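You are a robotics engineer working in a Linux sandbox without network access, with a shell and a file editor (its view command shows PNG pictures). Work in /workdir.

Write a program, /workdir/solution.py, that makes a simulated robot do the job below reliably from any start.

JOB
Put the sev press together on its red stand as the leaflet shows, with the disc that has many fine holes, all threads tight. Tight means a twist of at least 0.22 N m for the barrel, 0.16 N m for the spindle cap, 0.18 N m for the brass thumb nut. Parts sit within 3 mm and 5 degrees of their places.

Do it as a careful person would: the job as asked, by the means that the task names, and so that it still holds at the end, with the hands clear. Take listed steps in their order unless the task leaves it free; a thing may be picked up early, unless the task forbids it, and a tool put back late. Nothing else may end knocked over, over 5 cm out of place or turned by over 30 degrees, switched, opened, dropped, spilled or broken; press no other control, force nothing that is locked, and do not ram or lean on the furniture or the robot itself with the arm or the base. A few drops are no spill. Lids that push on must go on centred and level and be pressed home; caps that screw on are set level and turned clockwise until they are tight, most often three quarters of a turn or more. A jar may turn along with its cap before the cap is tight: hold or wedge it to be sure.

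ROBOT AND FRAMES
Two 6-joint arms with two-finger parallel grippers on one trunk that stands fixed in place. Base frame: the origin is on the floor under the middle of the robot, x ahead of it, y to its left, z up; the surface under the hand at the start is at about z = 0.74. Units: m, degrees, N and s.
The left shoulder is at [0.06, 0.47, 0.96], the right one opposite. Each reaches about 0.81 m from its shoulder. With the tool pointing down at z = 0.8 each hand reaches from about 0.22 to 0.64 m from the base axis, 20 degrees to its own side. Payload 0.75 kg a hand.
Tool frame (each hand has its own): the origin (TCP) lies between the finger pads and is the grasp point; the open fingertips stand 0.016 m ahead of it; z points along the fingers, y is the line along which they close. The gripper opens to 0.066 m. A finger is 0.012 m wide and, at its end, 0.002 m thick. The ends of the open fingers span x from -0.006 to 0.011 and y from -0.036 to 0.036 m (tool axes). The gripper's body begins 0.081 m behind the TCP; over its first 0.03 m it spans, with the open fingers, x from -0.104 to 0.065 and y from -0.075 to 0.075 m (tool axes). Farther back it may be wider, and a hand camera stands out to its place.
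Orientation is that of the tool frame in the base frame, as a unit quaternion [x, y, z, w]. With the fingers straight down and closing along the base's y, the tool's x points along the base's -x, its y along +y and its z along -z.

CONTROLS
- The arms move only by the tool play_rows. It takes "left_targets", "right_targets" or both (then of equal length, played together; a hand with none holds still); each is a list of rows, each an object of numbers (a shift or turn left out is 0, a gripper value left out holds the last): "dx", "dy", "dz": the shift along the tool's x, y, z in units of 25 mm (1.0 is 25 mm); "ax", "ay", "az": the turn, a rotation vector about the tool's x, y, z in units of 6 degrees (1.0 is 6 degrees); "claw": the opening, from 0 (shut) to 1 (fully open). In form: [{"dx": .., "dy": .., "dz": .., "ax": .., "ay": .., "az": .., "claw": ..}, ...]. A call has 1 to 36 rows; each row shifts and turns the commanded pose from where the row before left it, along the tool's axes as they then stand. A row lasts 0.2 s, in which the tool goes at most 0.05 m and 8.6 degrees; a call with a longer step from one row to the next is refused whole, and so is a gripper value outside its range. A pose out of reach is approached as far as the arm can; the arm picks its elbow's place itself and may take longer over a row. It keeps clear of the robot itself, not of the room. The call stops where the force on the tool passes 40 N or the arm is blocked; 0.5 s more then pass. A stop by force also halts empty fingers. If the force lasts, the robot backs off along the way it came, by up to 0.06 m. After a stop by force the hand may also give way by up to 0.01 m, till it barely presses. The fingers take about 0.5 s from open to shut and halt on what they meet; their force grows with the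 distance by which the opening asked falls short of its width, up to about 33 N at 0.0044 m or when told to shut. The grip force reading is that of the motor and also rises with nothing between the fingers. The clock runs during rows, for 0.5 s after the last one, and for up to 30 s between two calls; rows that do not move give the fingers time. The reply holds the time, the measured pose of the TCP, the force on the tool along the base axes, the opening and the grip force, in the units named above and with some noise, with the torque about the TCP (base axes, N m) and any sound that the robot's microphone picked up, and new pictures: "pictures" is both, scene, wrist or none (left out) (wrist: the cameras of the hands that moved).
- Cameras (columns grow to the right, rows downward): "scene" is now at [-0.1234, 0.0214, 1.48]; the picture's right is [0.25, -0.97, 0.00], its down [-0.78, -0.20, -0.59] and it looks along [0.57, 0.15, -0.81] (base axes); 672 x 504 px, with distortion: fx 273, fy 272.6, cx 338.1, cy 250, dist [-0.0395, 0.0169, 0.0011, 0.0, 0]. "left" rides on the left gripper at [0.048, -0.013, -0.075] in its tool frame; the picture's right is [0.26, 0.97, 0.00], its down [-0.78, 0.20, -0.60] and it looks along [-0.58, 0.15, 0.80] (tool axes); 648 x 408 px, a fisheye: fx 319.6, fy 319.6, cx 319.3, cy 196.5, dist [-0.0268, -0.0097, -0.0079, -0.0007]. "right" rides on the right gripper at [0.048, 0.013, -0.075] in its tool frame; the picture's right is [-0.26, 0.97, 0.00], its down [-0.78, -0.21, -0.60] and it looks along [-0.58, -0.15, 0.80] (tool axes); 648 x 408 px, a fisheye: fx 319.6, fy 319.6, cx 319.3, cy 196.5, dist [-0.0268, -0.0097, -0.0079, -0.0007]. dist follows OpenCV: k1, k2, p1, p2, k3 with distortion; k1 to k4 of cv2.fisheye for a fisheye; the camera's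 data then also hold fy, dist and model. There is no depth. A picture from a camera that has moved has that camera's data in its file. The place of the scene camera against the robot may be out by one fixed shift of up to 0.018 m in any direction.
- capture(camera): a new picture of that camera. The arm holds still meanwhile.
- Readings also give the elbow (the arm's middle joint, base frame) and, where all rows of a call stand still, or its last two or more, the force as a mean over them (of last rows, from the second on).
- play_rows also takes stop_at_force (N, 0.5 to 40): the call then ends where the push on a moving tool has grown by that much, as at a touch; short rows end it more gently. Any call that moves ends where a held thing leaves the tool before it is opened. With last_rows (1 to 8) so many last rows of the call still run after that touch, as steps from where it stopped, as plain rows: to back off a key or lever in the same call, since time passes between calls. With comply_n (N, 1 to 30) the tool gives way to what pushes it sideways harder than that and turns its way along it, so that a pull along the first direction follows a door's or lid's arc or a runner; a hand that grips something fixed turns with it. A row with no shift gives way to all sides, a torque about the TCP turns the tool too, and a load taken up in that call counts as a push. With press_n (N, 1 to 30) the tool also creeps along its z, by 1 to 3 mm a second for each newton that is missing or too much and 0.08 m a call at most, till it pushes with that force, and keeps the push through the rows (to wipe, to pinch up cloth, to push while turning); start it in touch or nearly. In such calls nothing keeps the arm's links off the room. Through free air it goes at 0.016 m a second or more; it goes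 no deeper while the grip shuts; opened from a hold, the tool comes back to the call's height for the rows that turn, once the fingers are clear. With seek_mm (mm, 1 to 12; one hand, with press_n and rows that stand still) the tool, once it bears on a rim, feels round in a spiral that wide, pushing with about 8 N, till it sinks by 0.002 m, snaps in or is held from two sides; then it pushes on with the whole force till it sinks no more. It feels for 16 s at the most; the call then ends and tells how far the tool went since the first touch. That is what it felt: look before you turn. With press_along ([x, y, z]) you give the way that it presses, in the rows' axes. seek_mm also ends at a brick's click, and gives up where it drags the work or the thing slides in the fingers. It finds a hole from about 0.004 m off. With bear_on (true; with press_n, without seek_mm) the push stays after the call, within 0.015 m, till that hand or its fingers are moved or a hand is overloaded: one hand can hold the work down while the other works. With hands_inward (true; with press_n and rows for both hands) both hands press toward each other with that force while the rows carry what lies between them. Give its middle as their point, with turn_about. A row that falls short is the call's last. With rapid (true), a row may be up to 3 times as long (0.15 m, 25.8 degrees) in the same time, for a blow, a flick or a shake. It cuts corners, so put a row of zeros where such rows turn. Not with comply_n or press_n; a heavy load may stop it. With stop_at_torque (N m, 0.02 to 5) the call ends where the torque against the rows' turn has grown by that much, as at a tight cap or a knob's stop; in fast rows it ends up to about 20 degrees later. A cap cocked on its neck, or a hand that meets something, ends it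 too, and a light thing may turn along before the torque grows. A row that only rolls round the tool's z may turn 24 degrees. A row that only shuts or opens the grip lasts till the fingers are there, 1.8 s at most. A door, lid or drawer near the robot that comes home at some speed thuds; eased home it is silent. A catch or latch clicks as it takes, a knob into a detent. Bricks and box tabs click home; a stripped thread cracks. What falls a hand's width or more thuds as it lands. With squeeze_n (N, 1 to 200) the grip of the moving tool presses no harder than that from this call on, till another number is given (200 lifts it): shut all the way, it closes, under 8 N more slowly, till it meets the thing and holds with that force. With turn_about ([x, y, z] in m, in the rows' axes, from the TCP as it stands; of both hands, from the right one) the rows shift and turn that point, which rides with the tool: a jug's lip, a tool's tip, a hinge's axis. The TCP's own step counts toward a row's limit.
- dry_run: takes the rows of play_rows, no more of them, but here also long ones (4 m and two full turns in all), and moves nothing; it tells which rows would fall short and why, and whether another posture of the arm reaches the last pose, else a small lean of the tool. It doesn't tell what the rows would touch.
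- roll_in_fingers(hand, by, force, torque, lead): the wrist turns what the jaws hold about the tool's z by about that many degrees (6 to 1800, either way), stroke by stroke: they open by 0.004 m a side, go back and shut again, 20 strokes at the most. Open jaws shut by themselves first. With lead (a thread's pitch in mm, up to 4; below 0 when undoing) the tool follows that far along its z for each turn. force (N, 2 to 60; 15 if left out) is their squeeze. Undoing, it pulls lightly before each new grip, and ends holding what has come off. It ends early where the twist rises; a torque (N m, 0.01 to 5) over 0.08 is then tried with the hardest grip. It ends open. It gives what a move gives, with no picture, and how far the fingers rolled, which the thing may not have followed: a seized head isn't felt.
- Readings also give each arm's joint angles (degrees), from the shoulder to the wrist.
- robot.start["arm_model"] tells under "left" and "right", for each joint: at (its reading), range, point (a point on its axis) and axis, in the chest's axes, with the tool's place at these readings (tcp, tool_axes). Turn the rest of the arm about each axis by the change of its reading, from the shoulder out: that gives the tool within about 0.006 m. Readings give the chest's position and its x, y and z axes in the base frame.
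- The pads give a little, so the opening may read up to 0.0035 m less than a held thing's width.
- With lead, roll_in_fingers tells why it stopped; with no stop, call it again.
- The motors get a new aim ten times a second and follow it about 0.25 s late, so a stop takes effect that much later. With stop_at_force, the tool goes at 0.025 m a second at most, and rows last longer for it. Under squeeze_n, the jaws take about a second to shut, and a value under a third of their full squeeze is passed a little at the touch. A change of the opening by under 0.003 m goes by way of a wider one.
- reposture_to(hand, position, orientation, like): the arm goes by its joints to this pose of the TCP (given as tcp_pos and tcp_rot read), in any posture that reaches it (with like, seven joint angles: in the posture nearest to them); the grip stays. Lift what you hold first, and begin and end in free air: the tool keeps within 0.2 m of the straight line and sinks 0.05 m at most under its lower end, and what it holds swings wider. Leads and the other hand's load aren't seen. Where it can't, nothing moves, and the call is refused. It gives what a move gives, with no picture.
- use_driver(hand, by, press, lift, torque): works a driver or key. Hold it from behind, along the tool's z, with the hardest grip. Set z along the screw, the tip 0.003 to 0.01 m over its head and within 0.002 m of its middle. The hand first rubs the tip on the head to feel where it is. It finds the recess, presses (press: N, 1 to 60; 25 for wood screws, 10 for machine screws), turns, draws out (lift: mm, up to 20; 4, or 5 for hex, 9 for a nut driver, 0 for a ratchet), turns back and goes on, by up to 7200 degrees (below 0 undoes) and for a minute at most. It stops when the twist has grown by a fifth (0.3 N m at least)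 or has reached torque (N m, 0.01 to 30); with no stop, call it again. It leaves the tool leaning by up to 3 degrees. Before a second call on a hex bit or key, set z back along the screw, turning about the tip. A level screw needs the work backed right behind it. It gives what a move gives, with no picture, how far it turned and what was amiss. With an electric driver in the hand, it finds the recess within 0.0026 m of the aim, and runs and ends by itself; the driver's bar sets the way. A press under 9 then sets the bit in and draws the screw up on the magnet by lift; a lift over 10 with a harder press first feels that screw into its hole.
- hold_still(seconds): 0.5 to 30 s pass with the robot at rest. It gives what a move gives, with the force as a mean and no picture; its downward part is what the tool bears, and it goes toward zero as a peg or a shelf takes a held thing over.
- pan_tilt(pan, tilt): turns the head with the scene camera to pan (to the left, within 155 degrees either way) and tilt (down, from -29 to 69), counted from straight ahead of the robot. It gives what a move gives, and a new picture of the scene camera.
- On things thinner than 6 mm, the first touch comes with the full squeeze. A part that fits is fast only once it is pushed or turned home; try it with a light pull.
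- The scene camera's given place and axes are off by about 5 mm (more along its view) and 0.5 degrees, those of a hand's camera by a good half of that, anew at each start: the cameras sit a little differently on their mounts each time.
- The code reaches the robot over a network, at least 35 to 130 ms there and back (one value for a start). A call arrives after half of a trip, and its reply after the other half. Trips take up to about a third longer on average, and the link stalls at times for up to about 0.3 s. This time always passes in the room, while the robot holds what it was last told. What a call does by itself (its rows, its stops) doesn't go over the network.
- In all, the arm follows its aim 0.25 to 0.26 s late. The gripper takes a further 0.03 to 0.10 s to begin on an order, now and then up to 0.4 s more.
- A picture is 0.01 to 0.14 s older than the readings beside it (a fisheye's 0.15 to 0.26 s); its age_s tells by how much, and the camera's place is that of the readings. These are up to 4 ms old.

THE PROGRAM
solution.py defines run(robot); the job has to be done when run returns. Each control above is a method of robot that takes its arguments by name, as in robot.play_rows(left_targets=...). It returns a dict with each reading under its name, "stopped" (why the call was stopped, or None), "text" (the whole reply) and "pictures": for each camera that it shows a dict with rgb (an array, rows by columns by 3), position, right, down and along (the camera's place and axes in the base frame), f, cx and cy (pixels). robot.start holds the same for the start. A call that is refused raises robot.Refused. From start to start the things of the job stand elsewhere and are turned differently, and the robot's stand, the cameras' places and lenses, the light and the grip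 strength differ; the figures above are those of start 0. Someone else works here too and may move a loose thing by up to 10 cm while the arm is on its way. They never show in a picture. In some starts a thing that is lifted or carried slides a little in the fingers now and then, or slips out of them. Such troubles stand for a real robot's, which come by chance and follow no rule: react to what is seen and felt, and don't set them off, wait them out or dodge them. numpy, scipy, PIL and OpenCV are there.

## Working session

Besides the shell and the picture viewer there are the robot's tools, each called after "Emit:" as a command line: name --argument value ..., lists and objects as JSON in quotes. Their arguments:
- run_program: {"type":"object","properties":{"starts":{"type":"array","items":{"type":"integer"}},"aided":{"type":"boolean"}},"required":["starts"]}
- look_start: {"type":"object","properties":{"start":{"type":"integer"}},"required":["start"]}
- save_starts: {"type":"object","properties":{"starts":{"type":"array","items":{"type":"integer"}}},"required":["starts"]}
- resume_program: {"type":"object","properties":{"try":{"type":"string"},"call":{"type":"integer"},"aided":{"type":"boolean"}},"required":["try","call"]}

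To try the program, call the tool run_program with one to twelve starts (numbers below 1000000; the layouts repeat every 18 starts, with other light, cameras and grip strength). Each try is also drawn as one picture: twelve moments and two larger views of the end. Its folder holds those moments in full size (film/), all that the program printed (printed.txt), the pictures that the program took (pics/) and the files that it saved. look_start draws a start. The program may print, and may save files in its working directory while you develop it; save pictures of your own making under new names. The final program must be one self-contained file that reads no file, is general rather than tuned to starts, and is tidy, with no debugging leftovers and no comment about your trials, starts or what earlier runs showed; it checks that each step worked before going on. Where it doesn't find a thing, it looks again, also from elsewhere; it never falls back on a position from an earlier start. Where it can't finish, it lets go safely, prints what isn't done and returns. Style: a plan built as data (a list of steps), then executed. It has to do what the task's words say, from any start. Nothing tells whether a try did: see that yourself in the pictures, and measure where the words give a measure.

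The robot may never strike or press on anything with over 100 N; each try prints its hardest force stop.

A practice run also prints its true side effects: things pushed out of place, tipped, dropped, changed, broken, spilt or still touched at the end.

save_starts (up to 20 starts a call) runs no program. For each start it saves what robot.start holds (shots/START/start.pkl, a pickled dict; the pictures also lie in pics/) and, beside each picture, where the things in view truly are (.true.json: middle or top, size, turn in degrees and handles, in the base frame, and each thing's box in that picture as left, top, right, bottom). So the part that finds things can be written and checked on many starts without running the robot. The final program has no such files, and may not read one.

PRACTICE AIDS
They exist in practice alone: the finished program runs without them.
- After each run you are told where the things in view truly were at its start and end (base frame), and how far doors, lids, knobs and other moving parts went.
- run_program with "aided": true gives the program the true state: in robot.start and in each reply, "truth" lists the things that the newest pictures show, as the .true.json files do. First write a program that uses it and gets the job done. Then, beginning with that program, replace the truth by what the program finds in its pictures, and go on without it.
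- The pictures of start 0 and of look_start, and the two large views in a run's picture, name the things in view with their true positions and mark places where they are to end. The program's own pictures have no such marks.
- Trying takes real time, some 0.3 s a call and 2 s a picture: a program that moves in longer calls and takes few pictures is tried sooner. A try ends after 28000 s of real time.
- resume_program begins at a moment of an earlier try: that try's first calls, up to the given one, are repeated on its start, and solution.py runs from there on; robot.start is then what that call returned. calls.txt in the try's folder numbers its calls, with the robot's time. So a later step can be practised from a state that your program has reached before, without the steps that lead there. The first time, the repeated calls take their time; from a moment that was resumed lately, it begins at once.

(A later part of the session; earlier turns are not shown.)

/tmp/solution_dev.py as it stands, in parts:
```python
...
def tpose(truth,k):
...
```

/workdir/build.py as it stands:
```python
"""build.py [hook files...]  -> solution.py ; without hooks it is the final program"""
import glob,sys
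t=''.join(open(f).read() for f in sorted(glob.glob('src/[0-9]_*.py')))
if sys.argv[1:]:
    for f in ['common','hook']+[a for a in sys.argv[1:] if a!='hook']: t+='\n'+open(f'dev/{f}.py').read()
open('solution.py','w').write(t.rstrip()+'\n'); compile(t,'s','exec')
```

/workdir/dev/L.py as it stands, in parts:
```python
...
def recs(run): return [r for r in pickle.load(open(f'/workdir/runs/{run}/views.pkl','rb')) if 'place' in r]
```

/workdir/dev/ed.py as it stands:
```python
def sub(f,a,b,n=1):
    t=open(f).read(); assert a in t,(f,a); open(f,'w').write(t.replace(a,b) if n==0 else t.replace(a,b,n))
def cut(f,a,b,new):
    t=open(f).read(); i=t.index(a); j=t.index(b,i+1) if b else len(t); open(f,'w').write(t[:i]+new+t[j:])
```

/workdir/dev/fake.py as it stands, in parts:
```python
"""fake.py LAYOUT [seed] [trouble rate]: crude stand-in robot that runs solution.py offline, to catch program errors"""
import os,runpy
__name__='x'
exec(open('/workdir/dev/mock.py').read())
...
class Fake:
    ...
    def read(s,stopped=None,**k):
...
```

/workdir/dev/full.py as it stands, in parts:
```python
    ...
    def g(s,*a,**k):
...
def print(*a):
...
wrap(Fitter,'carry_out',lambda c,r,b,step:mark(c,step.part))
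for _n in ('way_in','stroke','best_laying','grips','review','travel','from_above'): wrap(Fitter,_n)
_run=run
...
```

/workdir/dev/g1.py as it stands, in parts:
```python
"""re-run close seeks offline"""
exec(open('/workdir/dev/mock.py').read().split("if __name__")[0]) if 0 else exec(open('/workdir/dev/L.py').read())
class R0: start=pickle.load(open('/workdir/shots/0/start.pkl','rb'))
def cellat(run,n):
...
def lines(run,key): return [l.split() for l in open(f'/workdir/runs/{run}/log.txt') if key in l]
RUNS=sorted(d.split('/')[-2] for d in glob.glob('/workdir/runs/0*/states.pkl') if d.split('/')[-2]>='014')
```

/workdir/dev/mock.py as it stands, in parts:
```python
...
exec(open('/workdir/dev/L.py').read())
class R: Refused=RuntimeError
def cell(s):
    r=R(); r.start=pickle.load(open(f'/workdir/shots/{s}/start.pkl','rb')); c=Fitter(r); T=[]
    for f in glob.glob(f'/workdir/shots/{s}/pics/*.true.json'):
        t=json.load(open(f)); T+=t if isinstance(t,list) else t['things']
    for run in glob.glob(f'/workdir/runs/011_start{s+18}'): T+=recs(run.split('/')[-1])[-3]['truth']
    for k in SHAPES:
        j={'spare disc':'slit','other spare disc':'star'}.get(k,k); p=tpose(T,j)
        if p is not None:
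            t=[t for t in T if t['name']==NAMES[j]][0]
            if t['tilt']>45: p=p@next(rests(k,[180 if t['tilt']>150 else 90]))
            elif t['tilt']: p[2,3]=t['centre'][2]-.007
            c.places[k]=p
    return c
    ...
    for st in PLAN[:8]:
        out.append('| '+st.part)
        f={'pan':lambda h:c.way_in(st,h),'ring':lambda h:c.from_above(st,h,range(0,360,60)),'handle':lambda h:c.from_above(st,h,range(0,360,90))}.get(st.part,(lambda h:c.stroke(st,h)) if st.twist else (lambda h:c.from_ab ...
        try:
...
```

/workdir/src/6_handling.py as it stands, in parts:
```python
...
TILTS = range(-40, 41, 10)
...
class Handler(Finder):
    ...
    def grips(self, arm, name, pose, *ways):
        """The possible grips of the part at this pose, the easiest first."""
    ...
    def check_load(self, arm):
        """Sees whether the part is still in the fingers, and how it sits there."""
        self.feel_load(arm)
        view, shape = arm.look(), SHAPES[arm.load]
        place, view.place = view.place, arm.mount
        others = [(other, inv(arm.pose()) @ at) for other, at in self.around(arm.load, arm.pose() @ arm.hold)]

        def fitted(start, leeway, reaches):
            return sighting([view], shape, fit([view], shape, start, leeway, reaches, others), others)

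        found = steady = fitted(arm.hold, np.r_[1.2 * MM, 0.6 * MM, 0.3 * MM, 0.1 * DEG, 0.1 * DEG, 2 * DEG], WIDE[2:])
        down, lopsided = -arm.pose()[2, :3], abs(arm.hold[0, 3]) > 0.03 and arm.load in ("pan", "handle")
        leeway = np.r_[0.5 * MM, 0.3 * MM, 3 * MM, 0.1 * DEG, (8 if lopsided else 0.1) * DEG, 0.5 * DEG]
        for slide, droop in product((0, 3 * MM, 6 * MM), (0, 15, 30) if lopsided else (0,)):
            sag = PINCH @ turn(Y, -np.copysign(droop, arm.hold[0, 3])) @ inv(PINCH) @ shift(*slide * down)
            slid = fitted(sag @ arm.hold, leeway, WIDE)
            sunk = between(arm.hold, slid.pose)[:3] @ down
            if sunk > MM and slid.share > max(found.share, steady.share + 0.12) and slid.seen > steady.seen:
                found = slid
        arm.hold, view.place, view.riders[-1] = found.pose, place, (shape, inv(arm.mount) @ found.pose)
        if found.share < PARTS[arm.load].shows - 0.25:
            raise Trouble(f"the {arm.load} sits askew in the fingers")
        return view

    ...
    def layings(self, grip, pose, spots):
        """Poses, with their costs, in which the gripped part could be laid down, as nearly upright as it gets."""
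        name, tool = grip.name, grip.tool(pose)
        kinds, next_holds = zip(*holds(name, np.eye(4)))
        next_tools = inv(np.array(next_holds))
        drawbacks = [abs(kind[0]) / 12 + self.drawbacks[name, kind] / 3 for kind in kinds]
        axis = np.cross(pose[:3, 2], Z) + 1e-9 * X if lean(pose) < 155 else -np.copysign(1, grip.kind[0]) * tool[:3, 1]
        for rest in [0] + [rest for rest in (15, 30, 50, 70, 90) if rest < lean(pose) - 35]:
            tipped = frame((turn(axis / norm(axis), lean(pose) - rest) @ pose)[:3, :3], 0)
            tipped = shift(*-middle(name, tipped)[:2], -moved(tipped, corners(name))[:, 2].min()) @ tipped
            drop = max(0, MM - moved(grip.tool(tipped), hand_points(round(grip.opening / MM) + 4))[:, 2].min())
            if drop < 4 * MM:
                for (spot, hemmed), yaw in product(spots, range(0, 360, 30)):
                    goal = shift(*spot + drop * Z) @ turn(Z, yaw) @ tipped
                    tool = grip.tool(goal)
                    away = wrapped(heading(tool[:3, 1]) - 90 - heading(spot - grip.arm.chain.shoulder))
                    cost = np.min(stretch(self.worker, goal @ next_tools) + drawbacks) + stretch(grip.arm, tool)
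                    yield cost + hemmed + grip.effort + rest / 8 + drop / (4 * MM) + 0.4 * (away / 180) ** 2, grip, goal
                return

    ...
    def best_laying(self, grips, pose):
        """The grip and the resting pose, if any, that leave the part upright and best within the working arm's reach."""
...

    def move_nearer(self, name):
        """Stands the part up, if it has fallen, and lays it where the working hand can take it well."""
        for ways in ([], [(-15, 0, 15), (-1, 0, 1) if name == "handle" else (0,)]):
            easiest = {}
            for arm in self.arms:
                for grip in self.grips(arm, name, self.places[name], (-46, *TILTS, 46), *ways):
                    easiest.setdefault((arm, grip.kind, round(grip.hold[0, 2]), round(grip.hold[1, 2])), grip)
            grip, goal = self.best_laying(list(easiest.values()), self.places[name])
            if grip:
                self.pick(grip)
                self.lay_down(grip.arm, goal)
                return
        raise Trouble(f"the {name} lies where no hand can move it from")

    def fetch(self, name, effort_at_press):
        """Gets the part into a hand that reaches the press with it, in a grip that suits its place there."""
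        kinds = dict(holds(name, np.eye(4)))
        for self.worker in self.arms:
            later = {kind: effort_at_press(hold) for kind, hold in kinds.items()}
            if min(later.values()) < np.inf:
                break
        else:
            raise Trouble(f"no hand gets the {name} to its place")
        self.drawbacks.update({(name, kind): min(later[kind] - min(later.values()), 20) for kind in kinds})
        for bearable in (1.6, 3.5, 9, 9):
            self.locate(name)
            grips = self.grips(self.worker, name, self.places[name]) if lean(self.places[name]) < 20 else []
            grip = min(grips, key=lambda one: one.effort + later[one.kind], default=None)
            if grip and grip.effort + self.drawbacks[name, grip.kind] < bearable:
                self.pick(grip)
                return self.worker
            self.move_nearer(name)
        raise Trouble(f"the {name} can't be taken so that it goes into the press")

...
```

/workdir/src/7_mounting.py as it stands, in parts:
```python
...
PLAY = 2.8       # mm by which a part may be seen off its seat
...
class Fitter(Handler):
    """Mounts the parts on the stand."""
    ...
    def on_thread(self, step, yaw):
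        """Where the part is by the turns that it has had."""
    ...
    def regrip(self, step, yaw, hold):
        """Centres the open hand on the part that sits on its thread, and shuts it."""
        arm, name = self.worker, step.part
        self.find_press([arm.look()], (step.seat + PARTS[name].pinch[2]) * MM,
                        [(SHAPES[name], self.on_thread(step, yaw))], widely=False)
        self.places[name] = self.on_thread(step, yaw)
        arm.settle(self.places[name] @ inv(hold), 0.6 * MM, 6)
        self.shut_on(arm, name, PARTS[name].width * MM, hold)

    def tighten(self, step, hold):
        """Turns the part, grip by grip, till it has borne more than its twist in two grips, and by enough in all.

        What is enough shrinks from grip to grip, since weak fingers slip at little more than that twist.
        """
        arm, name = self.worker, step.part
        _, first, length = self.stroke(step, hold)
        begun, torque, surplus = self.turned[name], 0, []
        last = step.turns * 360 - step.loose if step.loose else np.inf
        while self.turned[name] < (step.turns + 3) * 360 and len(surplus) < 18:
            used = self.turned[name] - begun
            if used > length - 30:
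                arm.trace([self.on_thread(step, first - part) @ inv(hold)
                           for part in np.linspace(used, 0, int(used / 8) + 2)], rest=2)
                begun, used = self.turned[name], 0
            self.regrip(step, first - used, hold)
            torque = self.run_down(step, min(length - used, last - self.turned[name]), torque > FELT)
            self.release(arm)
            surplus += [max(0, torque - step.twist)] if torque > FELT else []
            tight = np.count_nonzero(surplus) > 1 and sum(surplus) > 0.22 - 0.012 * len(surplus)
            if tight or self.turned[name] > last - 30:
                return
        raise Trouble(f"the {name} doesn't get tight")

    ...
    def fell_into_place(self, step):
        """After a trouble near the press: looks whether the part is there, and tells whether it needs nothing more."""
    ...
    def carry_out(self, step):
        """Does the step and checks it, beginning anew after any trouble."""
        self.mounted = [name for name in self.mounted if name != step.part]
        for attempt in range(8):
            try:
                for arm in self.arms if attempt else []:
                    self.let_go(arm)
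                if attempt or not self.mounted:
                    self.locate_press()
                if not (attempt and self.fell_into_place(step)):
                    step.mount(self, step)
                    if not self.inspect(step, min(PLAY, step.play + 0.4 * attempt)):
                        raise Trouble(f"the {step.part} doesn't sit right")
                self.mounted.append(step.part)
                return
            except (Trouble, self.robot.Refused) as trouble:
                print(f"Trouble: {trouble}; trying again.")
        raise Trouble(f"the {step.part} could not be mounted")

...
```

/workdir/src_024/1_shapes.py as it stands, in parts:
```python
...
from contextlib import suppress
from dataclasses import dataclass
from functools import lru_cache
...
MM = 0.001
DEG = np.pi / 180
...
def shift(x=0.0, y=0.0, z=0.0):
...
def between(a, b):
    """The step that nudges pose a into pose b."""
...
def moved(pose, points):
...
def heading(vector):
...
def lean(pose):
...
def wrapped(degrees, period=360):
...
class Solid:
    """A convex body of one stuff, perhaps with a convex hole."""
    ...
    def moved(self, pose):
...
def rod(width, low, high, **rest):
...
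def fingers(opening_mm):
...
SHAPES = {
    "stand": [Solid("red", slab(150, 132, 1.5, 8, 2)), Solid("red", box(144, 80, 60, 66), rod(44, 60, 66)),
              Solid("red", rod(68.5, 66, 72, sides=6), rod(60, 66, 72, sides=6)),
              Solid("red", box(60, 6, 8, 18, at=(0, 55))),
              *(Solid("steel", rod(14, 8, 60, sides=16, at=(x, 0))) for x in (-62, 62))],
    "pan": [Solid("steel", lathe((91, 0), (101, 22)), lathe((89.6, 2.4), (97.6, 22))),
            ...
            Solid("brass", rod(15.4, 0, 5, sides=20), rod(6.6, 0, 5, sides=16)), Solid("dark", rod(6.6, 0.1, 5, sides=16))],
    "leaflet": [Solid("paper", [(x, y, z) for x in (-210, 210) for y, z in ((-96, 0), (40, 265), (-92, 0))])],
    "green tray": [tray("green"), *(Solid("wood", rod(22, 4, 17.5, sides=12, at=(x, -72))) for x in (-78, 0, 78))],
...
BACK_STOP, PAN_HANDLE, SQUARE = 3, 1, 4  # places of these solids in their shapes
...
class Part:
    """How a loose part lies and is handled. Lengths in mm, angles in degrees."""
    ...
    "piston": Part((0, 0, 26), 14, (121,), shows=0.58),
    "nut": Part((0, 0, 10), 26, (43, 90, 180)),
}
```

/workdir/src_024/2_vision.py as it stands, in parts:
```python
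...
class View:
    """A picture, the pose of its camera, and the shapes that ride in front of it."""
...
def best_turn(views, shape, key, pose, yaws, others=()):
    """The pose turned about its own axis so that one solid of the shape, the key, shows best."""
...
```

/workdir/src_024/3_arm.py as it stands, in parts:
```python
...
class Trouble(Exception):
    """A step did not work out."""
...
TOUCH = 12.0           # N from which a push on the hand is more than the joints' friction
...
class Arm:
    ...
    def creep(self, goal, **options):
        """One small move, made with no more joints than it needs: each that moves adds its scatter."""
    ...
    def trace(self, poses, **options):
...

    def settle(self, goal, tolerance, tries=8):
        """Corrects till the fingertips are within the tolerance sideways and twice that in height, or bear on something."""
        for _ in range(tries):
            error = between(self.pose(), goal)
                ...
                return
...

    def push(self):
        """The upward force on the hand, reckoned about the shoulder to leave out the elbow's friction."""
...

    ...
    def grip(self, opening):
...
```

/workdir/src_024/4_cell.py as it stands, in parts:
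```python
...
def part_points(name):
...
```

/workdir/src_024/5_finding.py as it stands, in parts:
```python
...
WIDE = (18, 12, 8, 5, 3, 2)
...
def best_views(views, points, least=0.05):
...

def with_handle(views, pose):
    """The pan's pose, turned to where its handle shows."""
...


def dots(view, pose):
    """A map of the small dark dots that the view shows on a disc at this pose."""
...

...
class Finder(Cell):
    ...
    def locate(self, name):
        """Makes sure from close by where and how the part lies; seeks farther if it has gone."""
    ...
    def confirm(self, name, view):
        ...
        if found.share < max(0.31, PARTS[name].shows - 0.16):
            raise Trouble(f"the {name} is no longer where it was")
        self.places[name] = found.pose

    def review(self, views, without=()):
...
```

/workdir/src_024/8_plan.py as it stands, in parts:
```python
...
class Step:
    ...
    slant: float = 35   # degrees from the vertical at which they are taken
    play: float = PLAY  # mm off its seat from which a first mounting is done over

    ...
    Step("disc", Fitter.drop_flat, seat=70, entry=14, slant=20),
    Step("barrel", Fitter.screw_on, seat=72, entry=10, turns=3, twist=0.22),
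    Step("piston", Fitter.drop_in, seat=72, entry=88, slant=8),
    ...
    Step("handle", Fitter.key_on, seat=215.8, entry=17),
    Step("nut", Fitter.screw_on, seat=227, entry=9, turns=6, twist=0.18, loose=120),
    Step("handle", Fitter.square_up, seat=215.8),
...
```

```bash
cd /workdir && sed -n '/^def fit/,$p' src/2_vision.py; cat > /tmp/pc.py <<'E'
exec(open('/workdir/dev/g1.py').read())
import re
for run in [r for r in RUNS if r>='017' and r[:3] not in('022','023')][int(sys.argv[1])::2]:
    Ls=lines(run,' confirm pan')+[l for l in lines(run,' seek pan 2 1')]
    R={r['n']:r for r in recs(run)}; out=[]
    for l in sorted(Ls,key=lambda l:int(l[0])):
        n=int(l[0]); r=R[n]; c=cellat(run,n)
        v=View(dict(r['shot'],rgb=cv2.imdecode(r['shot']['rgb'],1))); v.place=r['place']; v.riders=[(fingers(round(r['width']/MM,1)),inv(r['mount']))]
        P=[p for k,p in r['items'] if k=='pan'][0]
        T=c.places['stand']@inv(tpose(r['truth'],'stand'))@tpose(r['truth'],'pan')
        Q=best_turn([v],SHAPES['pan'],PAN_HANDLE,P,range(-24,25))
        out.append('%s%.0f>%.0f'%(l[2][0],wrapped(heading(P[:3,0])-heading(T[:3,0])),wrapped(heading(Q[:3,0])-heading(T[:3,0]))))
    print(run[1:3]+run[9:],*out,end=' | ',flush=True)
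E
export OPENBLAS_NUM_THREADS=1; (timeout 550 python3 /tmp/pc.py 0 > /tmp/m1.txt & timeout 550 python3 /tmp/pc.py 1 > /tmp/m2.txt; wait); cat /tmp/m1.txt /tmp/m2.txt | sed 's/-0\b/0/g'
```

```text
def fit(views, shape, pose, leeway, reaches=(8, 5, 3, 2), others=()):
    """The pose near the given one at which the shape lies best on the pictures' edges."""
    step = np.zeros(6)
    for reach in reaches:
        found = matches(views, shape, nudged(pose, step), reach, others)
        if found:
            step = solve(lambda x: np.concatenate([view.errors(edges, nudged(pose, x)) for view, edges in found]),
                         np.concatenate([edges.weights * edges.strengths for _, edges in found]),
                         step, leeway, max(1, reach / 3))
    return nudged(pose, step)


@dataclass
class Sighting:
    """A pose of a shape, the length of outline that should show, and the length that does."""
    pose: np.ndarray
    due: float = 0.0
    seen: float = 0.0

    @property
    def share(self):
        return self.seen / (self.due + 2)

    @property
    def evidence(self):
        return self.seen - 0.4 * self.due


def sighting(views, shape, pose, others=()):
    found = matches(views, shape, pose, 3, others)
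    return Sighting(pose, sum(edges.weights.sum() for _, edges in found),
                    sum(edges.weights @ view.hits(edges) for view, edges in found))


def best_turn(views, shape, key, pose, yaws, others=()):
    """The pose turned about its own axis so that one solid of the shape, the key, shows best."""
    rest = shape[:key] + shape[key + 1:]
    return max((pose @ turn(Z, yaw) for yaw in yaws),
               key=lambda turned: sighting(views, [shape[key]], turned, [(rest, turned), *others]).share)


def grid(radius, step):
    side = np.arange(-round(radius / step), round(radius / step) + 1) * step
    return np.array(list(product(side, side, [0])))


def peaks(views, shape, poses, shifts, step):
    """Each pose at the shift that suits the pictures best, with its merit."""
    for pose in poses:
        merit, shown = sum(view.scan(shape, pose, shifts, step) for view in views)
        merit = merit / (shown + 0.7)
        yield merit.max(), shift(*shifts[merit.argmax()]) @ pose


def likeliest(rated, count):
    """The best poses of those rated, no two of them alike."""
    chosen = []
    for _, pose in sorted(rated, key=lambda peak: -peak[0]):
        if len(chosen) < count and all(np.abs(between(pose, other) / slack(6, 3, 18, 18)).max() > 1 for other in chosen):
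            chosen.append(pose)
    return chosen


def search(views, shape, poses, radius, step, leeway, count=4, others=()):
    """The best sighting of the shape within the radius of any of the poses."""
    fits = [fit(views, shape, pose, leeway, others=others)
            for pose in likeliest(peaks(views, shape, poses, grid(radius, step), step), count)]
    return max((sighting(views, shape, pose, others) for pose in fits), key=lambda found: found.share)
1741 s0>0 c0>0 c0>0 | 1743 s2>2 c0>0 c0>0 | 1751 s-1>-1 c-1>-1 c-1>-1 | 1838 s0>0 c0>0 c2>0 | 1840 s0>0 c0>0 s126>123 s0>0 c1>1 c1>1 s1>1 c0>0 c0>0 | 1848 s0>0 c0>0 c0>0 | 1914 | 1916 | 195 | 2054 s-1>-1 c0>0 c0>0 | 2062 s0>0 c0>0 c1>1 | 2064 s-1>0 c-1>-1 c1>1 | 2071 s1>1 c0>0 c0>0 | 2155 s-1>-1 c0>0 c0>0 s1>1 c-2>-2 c-2>0 s1>1 c1>-1 c0>0 | 2171 s1>1 c1>1 c0>0 | 2184 s0>0 c0>0 c2>2 s-1>-1 c1>1 c1>1 | 24101 s0>0 c0>0 c0>0 | 2491 s-1>-1 c0>0 c0>0 | 2494 s0>0 c0>0 c0>0 s0>0 c0>0 c0>0 | 2499 s0>0 c-1>-1 c-1>-1 | 1742 s-1>-1 c0>0 c0>0 | 1750 s0>1 c1>1 c1>1 | 1752 s0>0 c1>1 c1>1 | 1839 s2>-1 c0>0 c0>0 | 1847 s0>0 c0>0 c0>0 s1>3 c-1>-1 c-1>0 s-3>-3 c-2>-2 c-4>-4 | 1852 s0>0 c1>1 c1>1 | 1915 | 193 | 196 | 2055 s-1>-1 c-1>-1 c0>0 s-11>-11 c-8>-10 c-8>-10 | 2063 s-1>0 c-1>-1 c-1>-1 | 2067 s-1>0 c0>0 c0>-1 | 2154 s-1>-1 c1>1 c1>1 s0>0 c1>1 c1>1 | 2164 s0>0 c1>1 c11>1 s1>1 c1>1 c2>2 | 2175 s2>-1 c1>1 c1>1 | 2185 s-1>0 c-1>-1 s10>11 c1>1 c1>1 | 24103 s-1>0 c-1>-1 c0>0 s-89>-84 s-1>-1 c1>1 c1>1 | 2493 s2>1 c0>0 c0>0 | 2497 s0>1 c0>0 c0>0 s0>0 c0>0 c13>1 s0>1 c-3>0 c0>0 | 
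```

```bash
cd /workdir && cat > /tmp/e5.py <<'E'
exec(open('/workdir/dev/ed.py').read())
S,A,C,F,H,M,P=['src/%s.py'%n for n in('1_shapes','3_arm','4_cell','5_finding','6_handling','7_mounting','8_plan')]
cut(F,"def with_handle(","def dots(",'''def with_handle(views, pose, within=180):
    """The pan's pose, turned by no more than so many degrees to where its handle shows."""
    useful = best_views(views, moved(pose, part_points("pan")))
    return best_turn(useful, SHAPES["pan"], PAN_HANDLE, pose, sorted(range(-within, within), key=abs))


''')
sub(F,'''            raise Trouble(f"the {name} is no longer where it was")
        self.places[name] = found.pose
''','''            raise Trouble(f"the {name} is no longer where it was")
        self.places[name] = with_handle([view], found.pose, 24) if name == "pan" else found.pose
''')
sub(H,'''        arm.hold, view.place, view.riders[-1] = found.pose''','''        if arm.load == "handle":  # it may have lain more aslant than it seemed
            askew = fitted(arm.hold, np.r_[5 * MM, 0.6 * MM, 4 * MM, 0.1 * DEG, 5 * DEG, 2 * DEG], (26, *WIDE))
            found = askew if askew.share > found.share + 0.15 else found
        arm.hold, view.place, view.riders[-1] = found.pose''')
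cut(A,"    def settle(","    def push(",'''    def settle(self, goal, tolerance, tries=10):
        """Corrects till the fingertips bear on something or are within the tolerance, which grows from try to try."""
        for leniency in 1 + np.arange(tries) / 10:
            error = between(self.pose(), goal) / leniency
            if norm(error[:3] * (1, 1, 0.5)) < tolerance and norm(error[3:]) < DEG:
                return
            if self.creep(goal) or (self.push() > 1.5 * TOUCH and error[2] < 0):
                return

''')
sub(M,"arm.settle(self.places[name] @ inv(hold), 0.6 * MM, 6)","arm.settle(self.places[name] @ inv(hold), 0.6 * MM, 12)")
sub(M,'''                arm.trace([self.on_thread(step, first - part) @ inv(hold)
''','''                arm.trace([shift(z=3 * MM * (part > 0)) @ self.on_thread(step, first - part) @ inv(hold)
''')
sub(P,"loose=120","loose=60")
sub(S,'"nut": Part((0, 0, 10), 26','"nut": Part((0, 0, 10.8), 26')
sub(S,'''    "leaflet": [Solid''','''    "tower": [Solid("unseen", rod(58, 66, 215, sides=12)), Solid("unseen", rod(90, 215, 245, sides=12))],
    "leaflet": [Solid''')
sub(H,'''    def move_nearer(self, name):
        """Stands the part up, if it has fallen, and lays it where the working hand can take it well."""
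''','''    def move_nearer(self, name, then=None):
        """Stands the part up, if it has fallen, and lays it where the working hand can take it well: now, or then."""
''')
sub(H,"grip, goal = self.best_laying(list(easiest.values()), self.places[name])","grip, goal = (then or self).best_laying(list(easiest.values()), self.places[name])")
sub(H,'''    def fetch(self, name''','''    def make_room(self):
        """Moves the parts that will be hard to get at once the press towers beside them."""
        for name in sorted(self.places.keys() & {"piston", "cap", "handle", "nut"}):
            then, pose = copy(self), self.places[name]
            then.places, then.mounted = {**self.places, "tower": self.places["stand"]}, [*self.mounted, "tower"]
            tilts = (-40, 40) if lean(pose) > 100 else TILTS
            now, later = (min((grip.effort for arm in self.arms for grip in cell.grips(arm, name, pose, tilts)), default=9)
                          for cell in (self, then))
            if later > now + 2:
                self.locate(name)
                self.move_nearer(name, then)

    def fetch(self, name''')
sub(H,"for rest in [0] + [rest for rest in (15, 30, 50, 70, 90) if rest < lean(pose) - 35]:","for rest in [0, *(rest for rest in (15, 30, 50, 70, 90) if rest < lean(pose) - 35), lean(pose)]:")
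sub(S,"from dataclasses import","from copy import copy\nfrom dataclasses import")
sub(P,'''    play: float = PLAY ''','''    first: Callable = None  # what had best be done before it
    play: float = PLAY ''')
sub(P,"turns=3, twist=0.22)","turns=3, twist=0.22, first=Fitter.make_room)")
sub(M,'''                if not (attempt and self.fell_into_place(step)):
''','''                if step.first and attempt < 3:
                    step.first(self)
                if not (attempt and self.fell_into_place(step)):
''')
sub('dev/mock.py',"        out.append('| '+st.part)\n","""        if st.first:
            out.append('| ROOM'); t1=time.process_time()
            try: st.first(c)
            except Trouble as e: out.append('FAIL '+str(e))
            out.append('%.0fs'%(time.process_time()-t1))
            if os.environ.get('ROOM'): break
        out.append('| '+st.part)
""")
sub('dev/mock.py',"class R:","import os\nclass R:")
sub('dev/full.py',"'from_above'):","'from_above','make_room'):")
E
python3 /tmp/e5.py; python3 build.py; cat > /tmp/n1.py <<'E'
exec(open('/workdir/dev/g1.py').read())
for n in (297,880):
    c=cellat('024_start103',n); c.locate=lambda n:None
    c.pick=lambda g:print('pick',g.name,g.arm.side,g.kind,g.effort); c.lay_down=lambda a,g:print('lay',ps(g))
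    try: c.make_room() if n<300 else c.move_nearer('nut')
    except Trouble as e: print(e)
E
export OPENBLAS_NUM_THREADS=1 ROOM=1; python3 /tmp/n1.py;  (python3 dev/mock.py 4 0 1 2 3 5 6 7 8 > /tmp/m1.txt &  python3 dev/mock.py 9 10 11 12 13 14 15 16 17 > /tmp/m2.txt; wait); cat /tmp/m1.txt /tmp/m2.txt | sed 's/ .*ROOM//' | tr '\n' ';'
```

```text
pick nut left (0, 0) 1.236448995134685
lay (525.0 495.0 744.0 y122.2 l0.0)
pick nut left (20, 0) 3.0301535895964373
lay (495.0 510.0 744.0 y-174.3 l0.0)Traceback (most recent call last):
  File "/workdir/dev/mock.py", line 20, in <module>
    c=cell(s); out=[]; t0=time.process_time()
  File "/workdir/dev/mock.py", line 11, in cell
    j={'spare disc':'slit','other spare disc':'star'}.get(k,k); p=tpose(T,j)
                                                                  ~~~~~^^^^^
  File "<string>", line 3, in tpose
KeyError: 'tower'
Traceback (most recent call last):
  File "/workdir/dev/mock.py", line 20, in <module>
    c=cell(s); out=[]; t0=time.process_time()
  File "/workdir/dev/mock.py", line 11, in cell
    j={'spare disc':'slit','other spare disc':'star'}.get(k,k); p=tpose(T,j)
                                                                  ~~~~~^^^^^
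  File "<string>", line 3, in tpose
KeyError: 'tower'
```

```bash
cd /workdir && sed -i "s/    for k in SHAPES:/    for k in SHAPES.keys()-{'tower'}:/" dev/mock.py; grep "seek nut" runs/024_start103/log.txt | cut -c1-140 | tail -4; sed -i "s/c.locate=lambda n:None/c.locate=lambda n:None; c.places['nut']=shift(*c.places['nut'][:3,3])@next(rests('nut',[180]))/" /tmp/n1.py; export OPENBLAS_NUM_THREADS=1 ROOM=1; python3 /tmp/n1.py;  (python3 dev/mock.py 4 0 1 2 3 5 6 7 8 > /tmp/m1.txt &  python3 dev/mock.py 9 10 11 12 13 14 15 16 17 > /tmp/m2.txt; wait); cat /tmp/m1.txt /tmp/m2.txt | sed 's/ .*ROOM//' | tr '\n' ';'
```

```text
98 250s seek nut 11 36 0.75/12 (44.2 -88.6 0.1 y-7.1 l0.0) true (44.4 -88.4 0.0 y164.0 t180)
880 1791s seek nut 2 1 0.81/18 (42.7 -88.4 17.9 y-10.7 l180.0) true (43.4 -88.4 0.0 y164.0 t180)
890 1816s seek nut 2 1 0.85/22 (42.7 -89.3 17.9 y-19.1 l180.0) true (43.4 -88.4 0.0 y164.0 t180)
901 1850s seek nut 2 1 0.89/26 (42.8 -89.3 17.8 y-14.0 l180.0) true (43.4 -88.4 0.0 y164.0 t180)
pick nut left (30, 0) 3.7505718371487187
lay (420.0 420.0 763.4 y150.0 l180.0)
4 8s;0 9s;1 10s;2 5s;3 10s;5 9s;6 9s;7 10s;8 8s;9 9s;10 7s;11 12s;12 12s;13 5s;14 10s;15 8s;16 9s;17 10s;
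```

```bash
cd /workdir && cat > /tmp/e6.py <<'E'
exec(open('/workdir/dev/ed.py').read())
S,A,C,F,H,M,P=['src/%s.py'%n for n in('1_shapes','3_arm','4_cell','5_finding','6_handling','7_mounting','8_plan')]
sub(H,"            tilts = (-40, 40) if lean(pose) > 100 else TILTS\n","")
sub(H,"cell.grips(arm, name, pose, tilts))","cell.grips(arm, name, pose))")
E
python3 /tmp/e6.py; python3 build.py full; cp -r src src_025
```

```text
(no output)
```

Emit:
run_program --starts '[103,119,111,110,118,120,125,112]' --aided true

```text
start 103: the program ran to its end; ended at 2178 s after 1080 calls; force stops 0; side effects: none; picture: runs/025_start103/film.png
truly, at the start (base frame, m): press stand middle [0.373, 0.169, 0.776], turned 17.0 degrees; catch pan middle [0.489, 0.467, 0.755], turned 6.0 degrees; six-sided ring middle [0.439, 0.0, 0.752], turned -90.0 degrees; fine-holed disc middle [0.376, 0.425, 0.759], turned -84.0 degrees; piston middle [0.403, -0.156, 0.76], turned 155.0 degrees; cross handle middle [0.309, -0.075, 0.747], turned 85.0 degrees; barrel middle [0.438, -0.245, 0.784], turned -65.0 degrees; spindle cap middle [0.625, -0.13, 0.784], turned -96.0 degrees; brass thumb nut middle [0.507, 0.102, 0.749], turned 167.0 degrees; grey tray middle [0.439, -0.075, 0.748], turned -90.0 degrees; slit disc middle [0.384, 0.347, 0.759], turned -84.0 degrees; leaflet middle [0.704, 0.149, 0.873], turned -95.0 degrees; green tray middle [0.448, 0.432, 0.749], turned -84.0 degrees
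truly, at the end (base frame, m): press stand middle [0.374, 0.168, 0.776], turned 17.0 degrees; catch pan middle [0.382, 0.145, 0.759], turned 17.0 degrees; six-sided ring middle [0.374, 0.168, 0.814], turned -106.0 degrees; cross handle middle [0.374, 0.168, 0.963], turned 111.0 degrees; barrel middle [0.374, 0.168, 0.856], turned 33.0 degrees; spindle cap middle [0.374, 0.168, 0.932], turned 22.0 degrees; brass thumb nut middle [0.374, 0.168, 0.976], turned 173.0 degrees; star disc middle [0.368, 0.502, 0.759], turned -84.0 degrees; folded yellow t-shirt middle [0.483, -0.559, 0.77], turned -89.0 degrees; folded yellow t-shirt middle [0.487, -0.555, 0.75], turned -91.0 degrees; green tray middle [0.448, 0.432, 0.749], turned -84.0 degrees; slit disc middle [0.384, 0.347, 0.759], turned -84.0 degrees
85 Trouble: the left arm was stopped on its way: stopped in row 11 (left hand): the held thing left the tool; the commanded pose is now the measured one; trying again.
276 Trouble: the left arm was stopped on its way: stopped in row 1 (left hand): the held thing left the tool; the commanded pose is now the measured one; trying again.
1077 The sev press is put together.

start 119: the program ran to its end; ended at 2101 s after 1199 calls; force stops 0; side effects: none; picture: runs/025_start119/film.png
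truly, at the start (base frame, m): press stand middle [0.478, 0.068, 0.776], turned -100.0 degrees; catch pan middle [0.508, 0.34, 0.755], turned 87.0 degrees; six-sided ring middle [0.328, 0.12, 0.748], turned 85.0 degrees; fine-holed disc middle [0.373, 0.333, 0.759], turned -95.0 degrees; piston middle [0.487, -0.249, 0.76], turned -9.0 degrees; cross handle middle [0.359, -0.303, 0.756], turned 100.0 degrees; barrel middle [0.59, -0.216, 0.784], turned 168.0 degrees; spindle cap middle [0.46, -0.347, 0.784], turned 174.0 degrees; brass thumb nut middle [0.326, -0.01, 0.749], turned 68.0 degrees; slit disc middle [0.366, 0.255, 0.759], turned -95.0 degrees; green tray middle [0.445, 0.326, 0.749], turned -95.0 degrees; grey tray middle [0.439, -0.175, 0.748], turned -90.0 degrees; star disc middle [0.38, 0.411, 0.759], turned -95.0 degrees; leaflet middle [0.715, 0.093, 0.873], turned -88.0 degrees
truly, at the end (base frame, m): press stand middle [0.478, 0.067, 0.776], turned -100.0 degrees; catch pan middle [0.454, 0.071, 0.759], turned -100.0 degrees; six-sided ring middle [0.478, 0.067, 0.814], turned 137.0 degrees; cross handle middle [0.478, 0.067, 0.963], turned -80.0 degrees; barrel middle [0.478, 0.067, 0.856], turned -83.0 degrees; spindle cap middle [0.478, 0.067, 0.932], turned -169.0 degrees; brass thumb nut middle [0.478, 0.067, 0.976], turned 139.0 degrees; star disc middle [0.38, 0.411, 0.759], turned -95.0 degrees; folded yellow t-shirt middle [0.483, -0.659, 0.77], turned -89.0 degrees; folded yellow t-shirt middle [0.487, -0.655, 0.75], turned -91.0 degrees; green tray middle [0.445, 0.326, 0.749], turned -95.0 degrees; slit disc middle [0.366, 0.255, 0.759], turned -95.0 degrees
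1196 The sev press is put together.

start 111: the program ran to its end; ended at 2048 s after 1105 calls; force stops 0; side effects: none; picture: runs/025_start111/film.png
truly, at the start (base frame, m): press stand middle [0.474, 0.069, 0.776], turned -131.0 degrees; catch pan middle [0.498, 0.362, 0.755], turned 37.0 degrees; six-sided ring middle [0.326, 0.102, 0.748], turned -83.0 degrees; fine-holed disc middle [0.376, 0.313, 0.759], turned -89.0 degrees; piston middle [0.619, -0.248, 0.756], turned 150.0 degrees; cross handle middle [0.402, -0.25, 0.751], turned -25.0 degrees; barrel middle [0.514, -0.11, 0.788], turned -90.0 degrees; spindle cap middle [0.352, -0.359, 0.784], turned -53.0 degrees; brass thumb nut middle [0.296, -0.009, 0.749], turned 144.0 degrees; slit disc middle [0.377, 0.235, 0.759], turned -89.0 degrees; grey tray middle [0.439, -0.175, 0.748], turned -90.0 degrees; green tray middle [0.448, 0.314, 0.749], turned -89.0 degrees; star disc middle [0.375, 0.391, 0.759], turned -89.0 degrees; leaflet middle [0.724, 0.034, 0.873], turned -97.0 degrees
truly, at the end (base frame, m): press stand middle [0.471, 0.07, 0.776], turned -137.0 degrees; catch pan middle [0.454, 0.089, 0.759], turned -137.0 degrees; six-sided ring middle [0.471, 0.07, 0.814], turned -80.0 degrees; cross handle middle [0.471, 0.07, 0.963], turned 88.0 degrees; barrel middle [0.471, 0.07, 0.856], turned 30.0 degrees; spindle cap middle [0.471, 0.07, 0.932], turned 88.0 degrees; brass thumb nut middle [0.471, 0.07, 0.976], turned -128.0 degrees; folded yellow t-shirt middle [0.483, -0.659, 0.77], turned -89.0 degrees; star disc middle [0.375, 0.391, 0.759], turned -89.0 degrees; folded yellow t-shirt middle [0.487, -0.655, 0.75], turned -91.0 degrees; green tray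 middle [0.448, 0.314, 0.749], turned -89.0 degrees; slit disc middle [0.377, 0.235, 0.759], turned -89.0 degrees
740 Trouble: the left arm was stopped on its way: stopped in row 8 (left hand): the held thing left the tool; the commanded pose is now the measured one; trying again.
1102 The sev press is put together.

start 110: the program ran to its end; ended at 2080 s after 1118 calls; force stops 0; side effects: none; picture: runs/025_start110/film.png
truly, at the start (base frame, m): press stand middle [0.52, 0.144, 0.776], turned -92.0 degrees; catch pan middle [0.529, 0.482, 0.755], turned 157.0 degrees; six-sided ring middle [0.367, 0.154, 0.748], turned 174.0 degrees; fine-holed disc middle [0.417, 0.383, 0.759], turned -84.0 degrees; piston middle [0.642, -0.181, 0.756], turned -104.0 degrees; cross handle middle [0.417, -0.166, 0.756], turned -20.0 degrees; barrel middle [0.492, -0.038, 0.788], turned 112.0 degrees; spindle cap middle [0.562, -0.294, 0.784], turned 136.0 degrees; brass thumb nut middle [0.537, -0.19, 0.753], turned 33.0 degrees; slit disc middle [0.425, 0.306, 0.759], turned -84.0 degrees; green tray middle [0.489, 0.391, 0.749], turned -84.0 degrees; grey tray middle [0.489, -0.125, 0.748], turned -90.0 degrees; star disc middle [0.409, 0.461, 0.759], turned -84.0 degrees; leaflet middle [0.765, 0.093, 0.873], turned -93.0 degrees
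truly, at the end (base frame, m): press stand middle [0.519, 0.144, 0.776], turned -93.0 degrees; catch pan middle [0.496, 0.145, 0.759], turned -93.0 degrees; six-sided ring middle [0.519, 0.144, 0.814], turned -156.0 degrees; cross handle middle [0.519, 0.145, 0.963], turned 157.0 degrees; barrel middle [0.519, 0.144, 0.856], turned 141.0 degrees; spindle cap middle [0.519, 0.144, 0.932], turned -113.0 degrees; brass thumb nut middle [0.519, 0.144, 0.976], turned 68.0 degrees; star disc middle [0.409, 0.461, 0.759], turned -84.0 degrees; folded yellow t-shirt middle [0.533, -0.609, 0.77], turned -89.0 degrees; folded yellow t-shirt middle [0.537, -0.605, 0.75], turned -91.0 degrees; green tray middle [0.489, 0.391, 0.749], turned -84.0 degrees; slit disc middle [0.425, 0.306, 0.759], turned -84.0 degrees
110 Trouble: the pan doesn't sit right; trying again.
291 Trouble: the barrel slipped out of the fingers; trying again.
1115 The sev press is put together.

start 118: the program ran to its end; ended at 1514 s after 679 calls; force stops 0; side effects: press barrel is still touched; picture: runs/025_start118/film.png
truly, at the start (base frame, m): press stand middle [0.442, 0.197, 0.776], turned 86.0 degrees; catch pan middle [0.492, 0.459, 0.755], turned -3.0 degrees; six-sided ring middle [0.302, 0.225, 0.748], turned 88.0 degrees; fine-holed disc middle [0.374, 0.435, 0.759], turned -93.0 degrees; piston middle [0.592, -0.109, 0.756], turned 22.0 degrees; cross handle middle [0.55, 0.07, 0.755], turned -103.0 degrees; barrel middle [0.491, -0.241, 0.784], turned -12.0 degrees; spindle cap middle [0.514, -0.049, 0.788], turned 96.0 degrees; brass thumb nut middle [0.393, -0.127, 0.753], turned -104.0 degrees; grey tray middle [0.439, -0.075, 0.748], turned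 -90.0 degrees; slit disc middle [0.369, 0.357, 0.759], turned -93.0 degrees; green tray middle [0.445, 0.431, 0.749], turned -93.0 degrees
truly, at the end (base frame, m): press stand middle [0.442, 0.197, 0.776], turned 84.0 degrees; catch pan middle [0.466, 0.195, 0.759], turned 84.0 degrees; six-sided ring middle [0.442, 0.198, 0.814], turned 144.0 degrees; piston middle [0.429, 0.15, 0.822], turned -45.0 degrees; cross handle middle [0.55, 0.07, 0.755], turned -103.0 degrees; barrel middle [0.442, 0.198, 0.856], turned 111.0 degrees; spindle cap middle [0.514, -0.049, 0.788], turned 96.0 degrees; brass thumb nut middle [0.393, -0.127, 0.753], turned -104.0 degrees; leaflet middle [0.72, 0.173, 0.873], turned -78.0 degrees; slit disc middle [0.369, 0.357, 0.759], turned -93.0 degrees; grey tray middle [0.439, -0.075, 0.748], turned -90.0 degrees; folded yellow t-shirt middle [0.483, -0.559, 0.77], turned -89.0 degrees; folded yellow t-shirt middle [0.487, -0.555, 0.75], turned -91.0 degrees; green tray middle [0.445, 0.431, 0.749], turned -93.0 degrees; star disc middle [0.378, 0.513, 0.759], turned -93.0 degrees
90 Trouble: the pan has slid in the fingers; trying again.
283 Trouble: the barrel slipped out of the fingers; trying again.
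466 Trouble: the left arm was stopped on its way: stopped in row 17 (left hand): the held thing left the tool; the commanded pose is now the measured one; trying again.
480 Trouble: the piston lies where no hand can move it from; trying again.
500 Trouble: the piston is no longer where it was; trying again.
515 Trouble: the piston lies where no hand can move it from; trying again.
611 Trouble: the piston is not to be found; trying again.
658 Trouble: the piston is not to be found; trying again.
679 Trouble: the piston is no longer where it was; trying again.
arry_out
    print(f"Trouble: {trouble}; trying again.")
    ~~~~~^^^^^^^^^^^^^^^^^^^^^^^^^^^^^^^^^^^^^^
  File "solution.py", line 2200, in print
    if NP[a]>=3 or sum(NP.values())>8: raise KeyError('dev stop')
                                       ^^^^^^^^^^^^^^^^^^^^^^^^^^
KeyError: 'dev stop'

start 120: the program ran to its end; ended at 2112 s after 1050 calls; force stops 0; side effects: none; picture: runs/025_start120/film.png
truly, at the start (base frame, m): press stand middle [0.428, 0.06, 0.776], turned -93.0 degrees; catch pan middle [0.444, 0.298, 0.755], turned 90.0 degrees; six-sided ring middle [0.288, 0.077, 0.748], turned -165.0 degrees; fine-holed disc middle [0.305, 0.288, 0.759], turned -74.0 degrees; piston middle [0.421, -0.353, 0.756], turned -132.0 degrees; cross handle middle [0.293, -0.296, 0.756], turned 66.0 degrees; barrel middle [0.448, -0.102, 0.788], turned -18.0 degrees; spindle cap middle [0.433, -0.197, 0.788], turned -166.0 degrees; brass thumb nut middle [0.372, -0.067, 0.753], turned -2.0 degrees; slit disc middle [0.326, 0.212, 0.759], turned -74.0 degrees; green tray middle [0.374, 0.307, 0.749], turned -74.0 degrees; grey tray middle [0.389, -0.175, 0.748], turned -90.0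 degrees; star disc middle [0.283, 0.363, 0.759], turned -74.0 degrees; leaflet middle [0.673, 0.054, 0.873], turned -102.0 degrees
truly, at the end (base frame, m): press stand middle [0.427, 0.06, 0.776], turned -95.0 degrees; catch pan middle [0.403, 0.063, 0.759], turned -95.0 degrees; six-sided ring middle [0.427, 0.06, 0.814], turned -38.0 degrees; cross handle middle [0.427, 0.06, 0.963], turned 141.0 degrees; barrel middle [0.427, 0.06, 0.856], turned 128.0 degrees; spindle cap middle [0.427, 0.06, 0.932], turned 50.0 degrees; brass thumb nut middle [0.427, 0.06, 0.976], turned -26.0 degrees; folded yellow t-shirt middle [0.434, -0.659, 0.77], turned -89.0 degrees; folded yellow t-shirt middle [0.437, -0.655, 0.75], turned -91.0 degrees; star disc middle [0.283, 0.363, 0.759], turned -74.0 degrees; green tray middle [0.374, 0.307, 0.749], turned -74.0 degrees; slit disc middle [0.326, 0.212, 0.759], turned -74.0 degrees; blue basket middle [0.664, -0.688, 0.757], turned 0.0 degrees
637 Trouble: the right arm was stopped on its way: stopped in row 10 (right hand): the held thing left the tool; the commanded pose is now the measured one; trying again.
776 Trouble: the nut sits askew in the fingers; trying again.
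1047 The sev press is put together.

start 125: the program ran to its end; ended at 1932 s after 941 calls; force stops 0; side effects: none; picture: runs/025_start125/film.png
truly, at the start (base frame, m): press stand middle [0.444, 0.196, 0.776], turned 92.0 degrees; catch pan middle [0.496, 0.431, 0.755], turned 178.0 degrees; six-sided ring middle [0.439, 0.0, 0.752], turned -90.0 degrees; fine-holed disc middle [0.389, 0.436, 0.759], turned -94.0 degrees; piston middle [0.469, 0.074, 0.756], turned -4.0 degrees; cross handle middle [0.34, -0.214, 0.75], turned -12.0 degrees; barrel middle [0.627, -0.129, 0.784], turned -168.0 degrees; spindle cap middle [0.509, -0.255, 0.784], turned -4.0 degrees; brass thumb nut middle [0.352, -0.08, 0.753], turned -61.0 degrees; grey tray middle [0.439, -0.075, 0.748], turned -90.0 degrees; slit disc middle [0.384, 0.358, 0.759], turned -94.0 degrees; green tray middle [0.461, 0.43, 0.749], turned -94.0 degrees; leaflet middle [0.707, 0.166, 0.873], turned -88.0 degrees
truly, at the end (base frame, m): press stand middle [0.445, 0.196, 0.776], turned 92.0 degrees; catch pan middle [0.469, 0.197, 0.759], turned 92.0 degrees; six-sided ring middle [0.445, 0.196, 0.814], turned -91.0 degrees; cross handle middle [0.445, 0.196, 0.963], turned -91.0 degrees; barrel middle [0.445, 0.196, 0.856], turned -46.0 degrees; spindle cap middle [0.445, 0.196, 0.932], turned 90.0 degrees; brass thumb nut middle [0.445, 0.196, 0.976], turned -53.0 degrees; star disc middle [0.395, 0.514, 0.759], turned -94.0 degrees; folded yellow t-shirt middle [0.483, -0.559, 0.77], turned -89.0 degrees; folded yellow t-shirt middle [0.487, -0.555, 0.75], turned -91.0 degrees; green tray middle [0.461, 0.43, 0.749], turned -94.0 degrees; slit disc middle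 [0.384, 0.358, 0.759], turned -94.0 degrees
85 Trouble: the fingers missed the pan; trying again.
938 The sev press is put together.

start 112: the program ran to its end; ended at 2751 s after 1614 calls; force stops 0; side effects: none; picture: runs/025_start112/film.png
truly, at the start (base frame, m): press stand middle [0.486, 0.062, 0.776], turned -2.0 degrees; catch pan middle [0.498, 0.328, 0.755], turned 91.0 degrees; six-sided ring middle [0.415, -0.087, 0.752], turned -89.0 degrees; fine-holed disc middle [0.358, 0.322, 0.759], turned -86.0 degrees; piston middle [0.58, -0.189, 0.756], turned -176.0 degrees; cross handle middle [0.315, -0.168, 0.757], turned 97.0 degrees; barrel middle [0.345, 0.118, 0.784], turned -176.0 degrees; spindle cap middle [0.434, -0.175, 0.788], turned -105.0 degrees; brass thumb nut middle [0.514, -0.352, 0.749], turned -157.0 degrees; grey tray middle [0.417, -0.162, 0.748], turned -89.0 degrees; slit disc middle [0.364, 0.244, 0.759], turned -86.0 degrees; green tray middle [0.43, 0.327, 0.749], turned -86.0 degrees; star disc middle [0.353, 0.4, 0.759], turned -86.0 degrees
truly, at the end (base frame, m): press stand middle [0.484, 0.063, 0.776], turned -9.0 degrees; catch pan middle [0.479, 0.04, 0.759], turned -7.0 degrees; six-sided ring middle [0.484, 0.063, 0.814], turned -72.0 degrees; cross handle middle [0.484, 0.063, 0.963], turned 126.0 degrees; barrel middle [0.484, 0.063, 0.856], turned -137.0 degrees; spindle cap middle [0.484, 0.063, 0.932], turned 31.0 degrees; brass thumb nut middle [0.484, 0.063, 0.976], turned -41.0 degrees; star disc middle [0.353, 0.4, 0.759], turned -86.0 degrees; folded yellow t-shirt middle [0.483, -0.659, 0.77], turned -89.0 degrees; folded yellow t-shirt middle [0.487, -0.655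, 0.75], turned -91.0 degrees; green tray middle [0.43, 0.327, 0.749], turned -86.0 degrees; slit disc middle [0.364, 0.244, 0.759], turned -86.0 degrees
145 Trouble: the pan doesn't sit right; trying again.
194 Trouble: the ring is no longer where it was; trying again.
1611 The sev press is put together.
```

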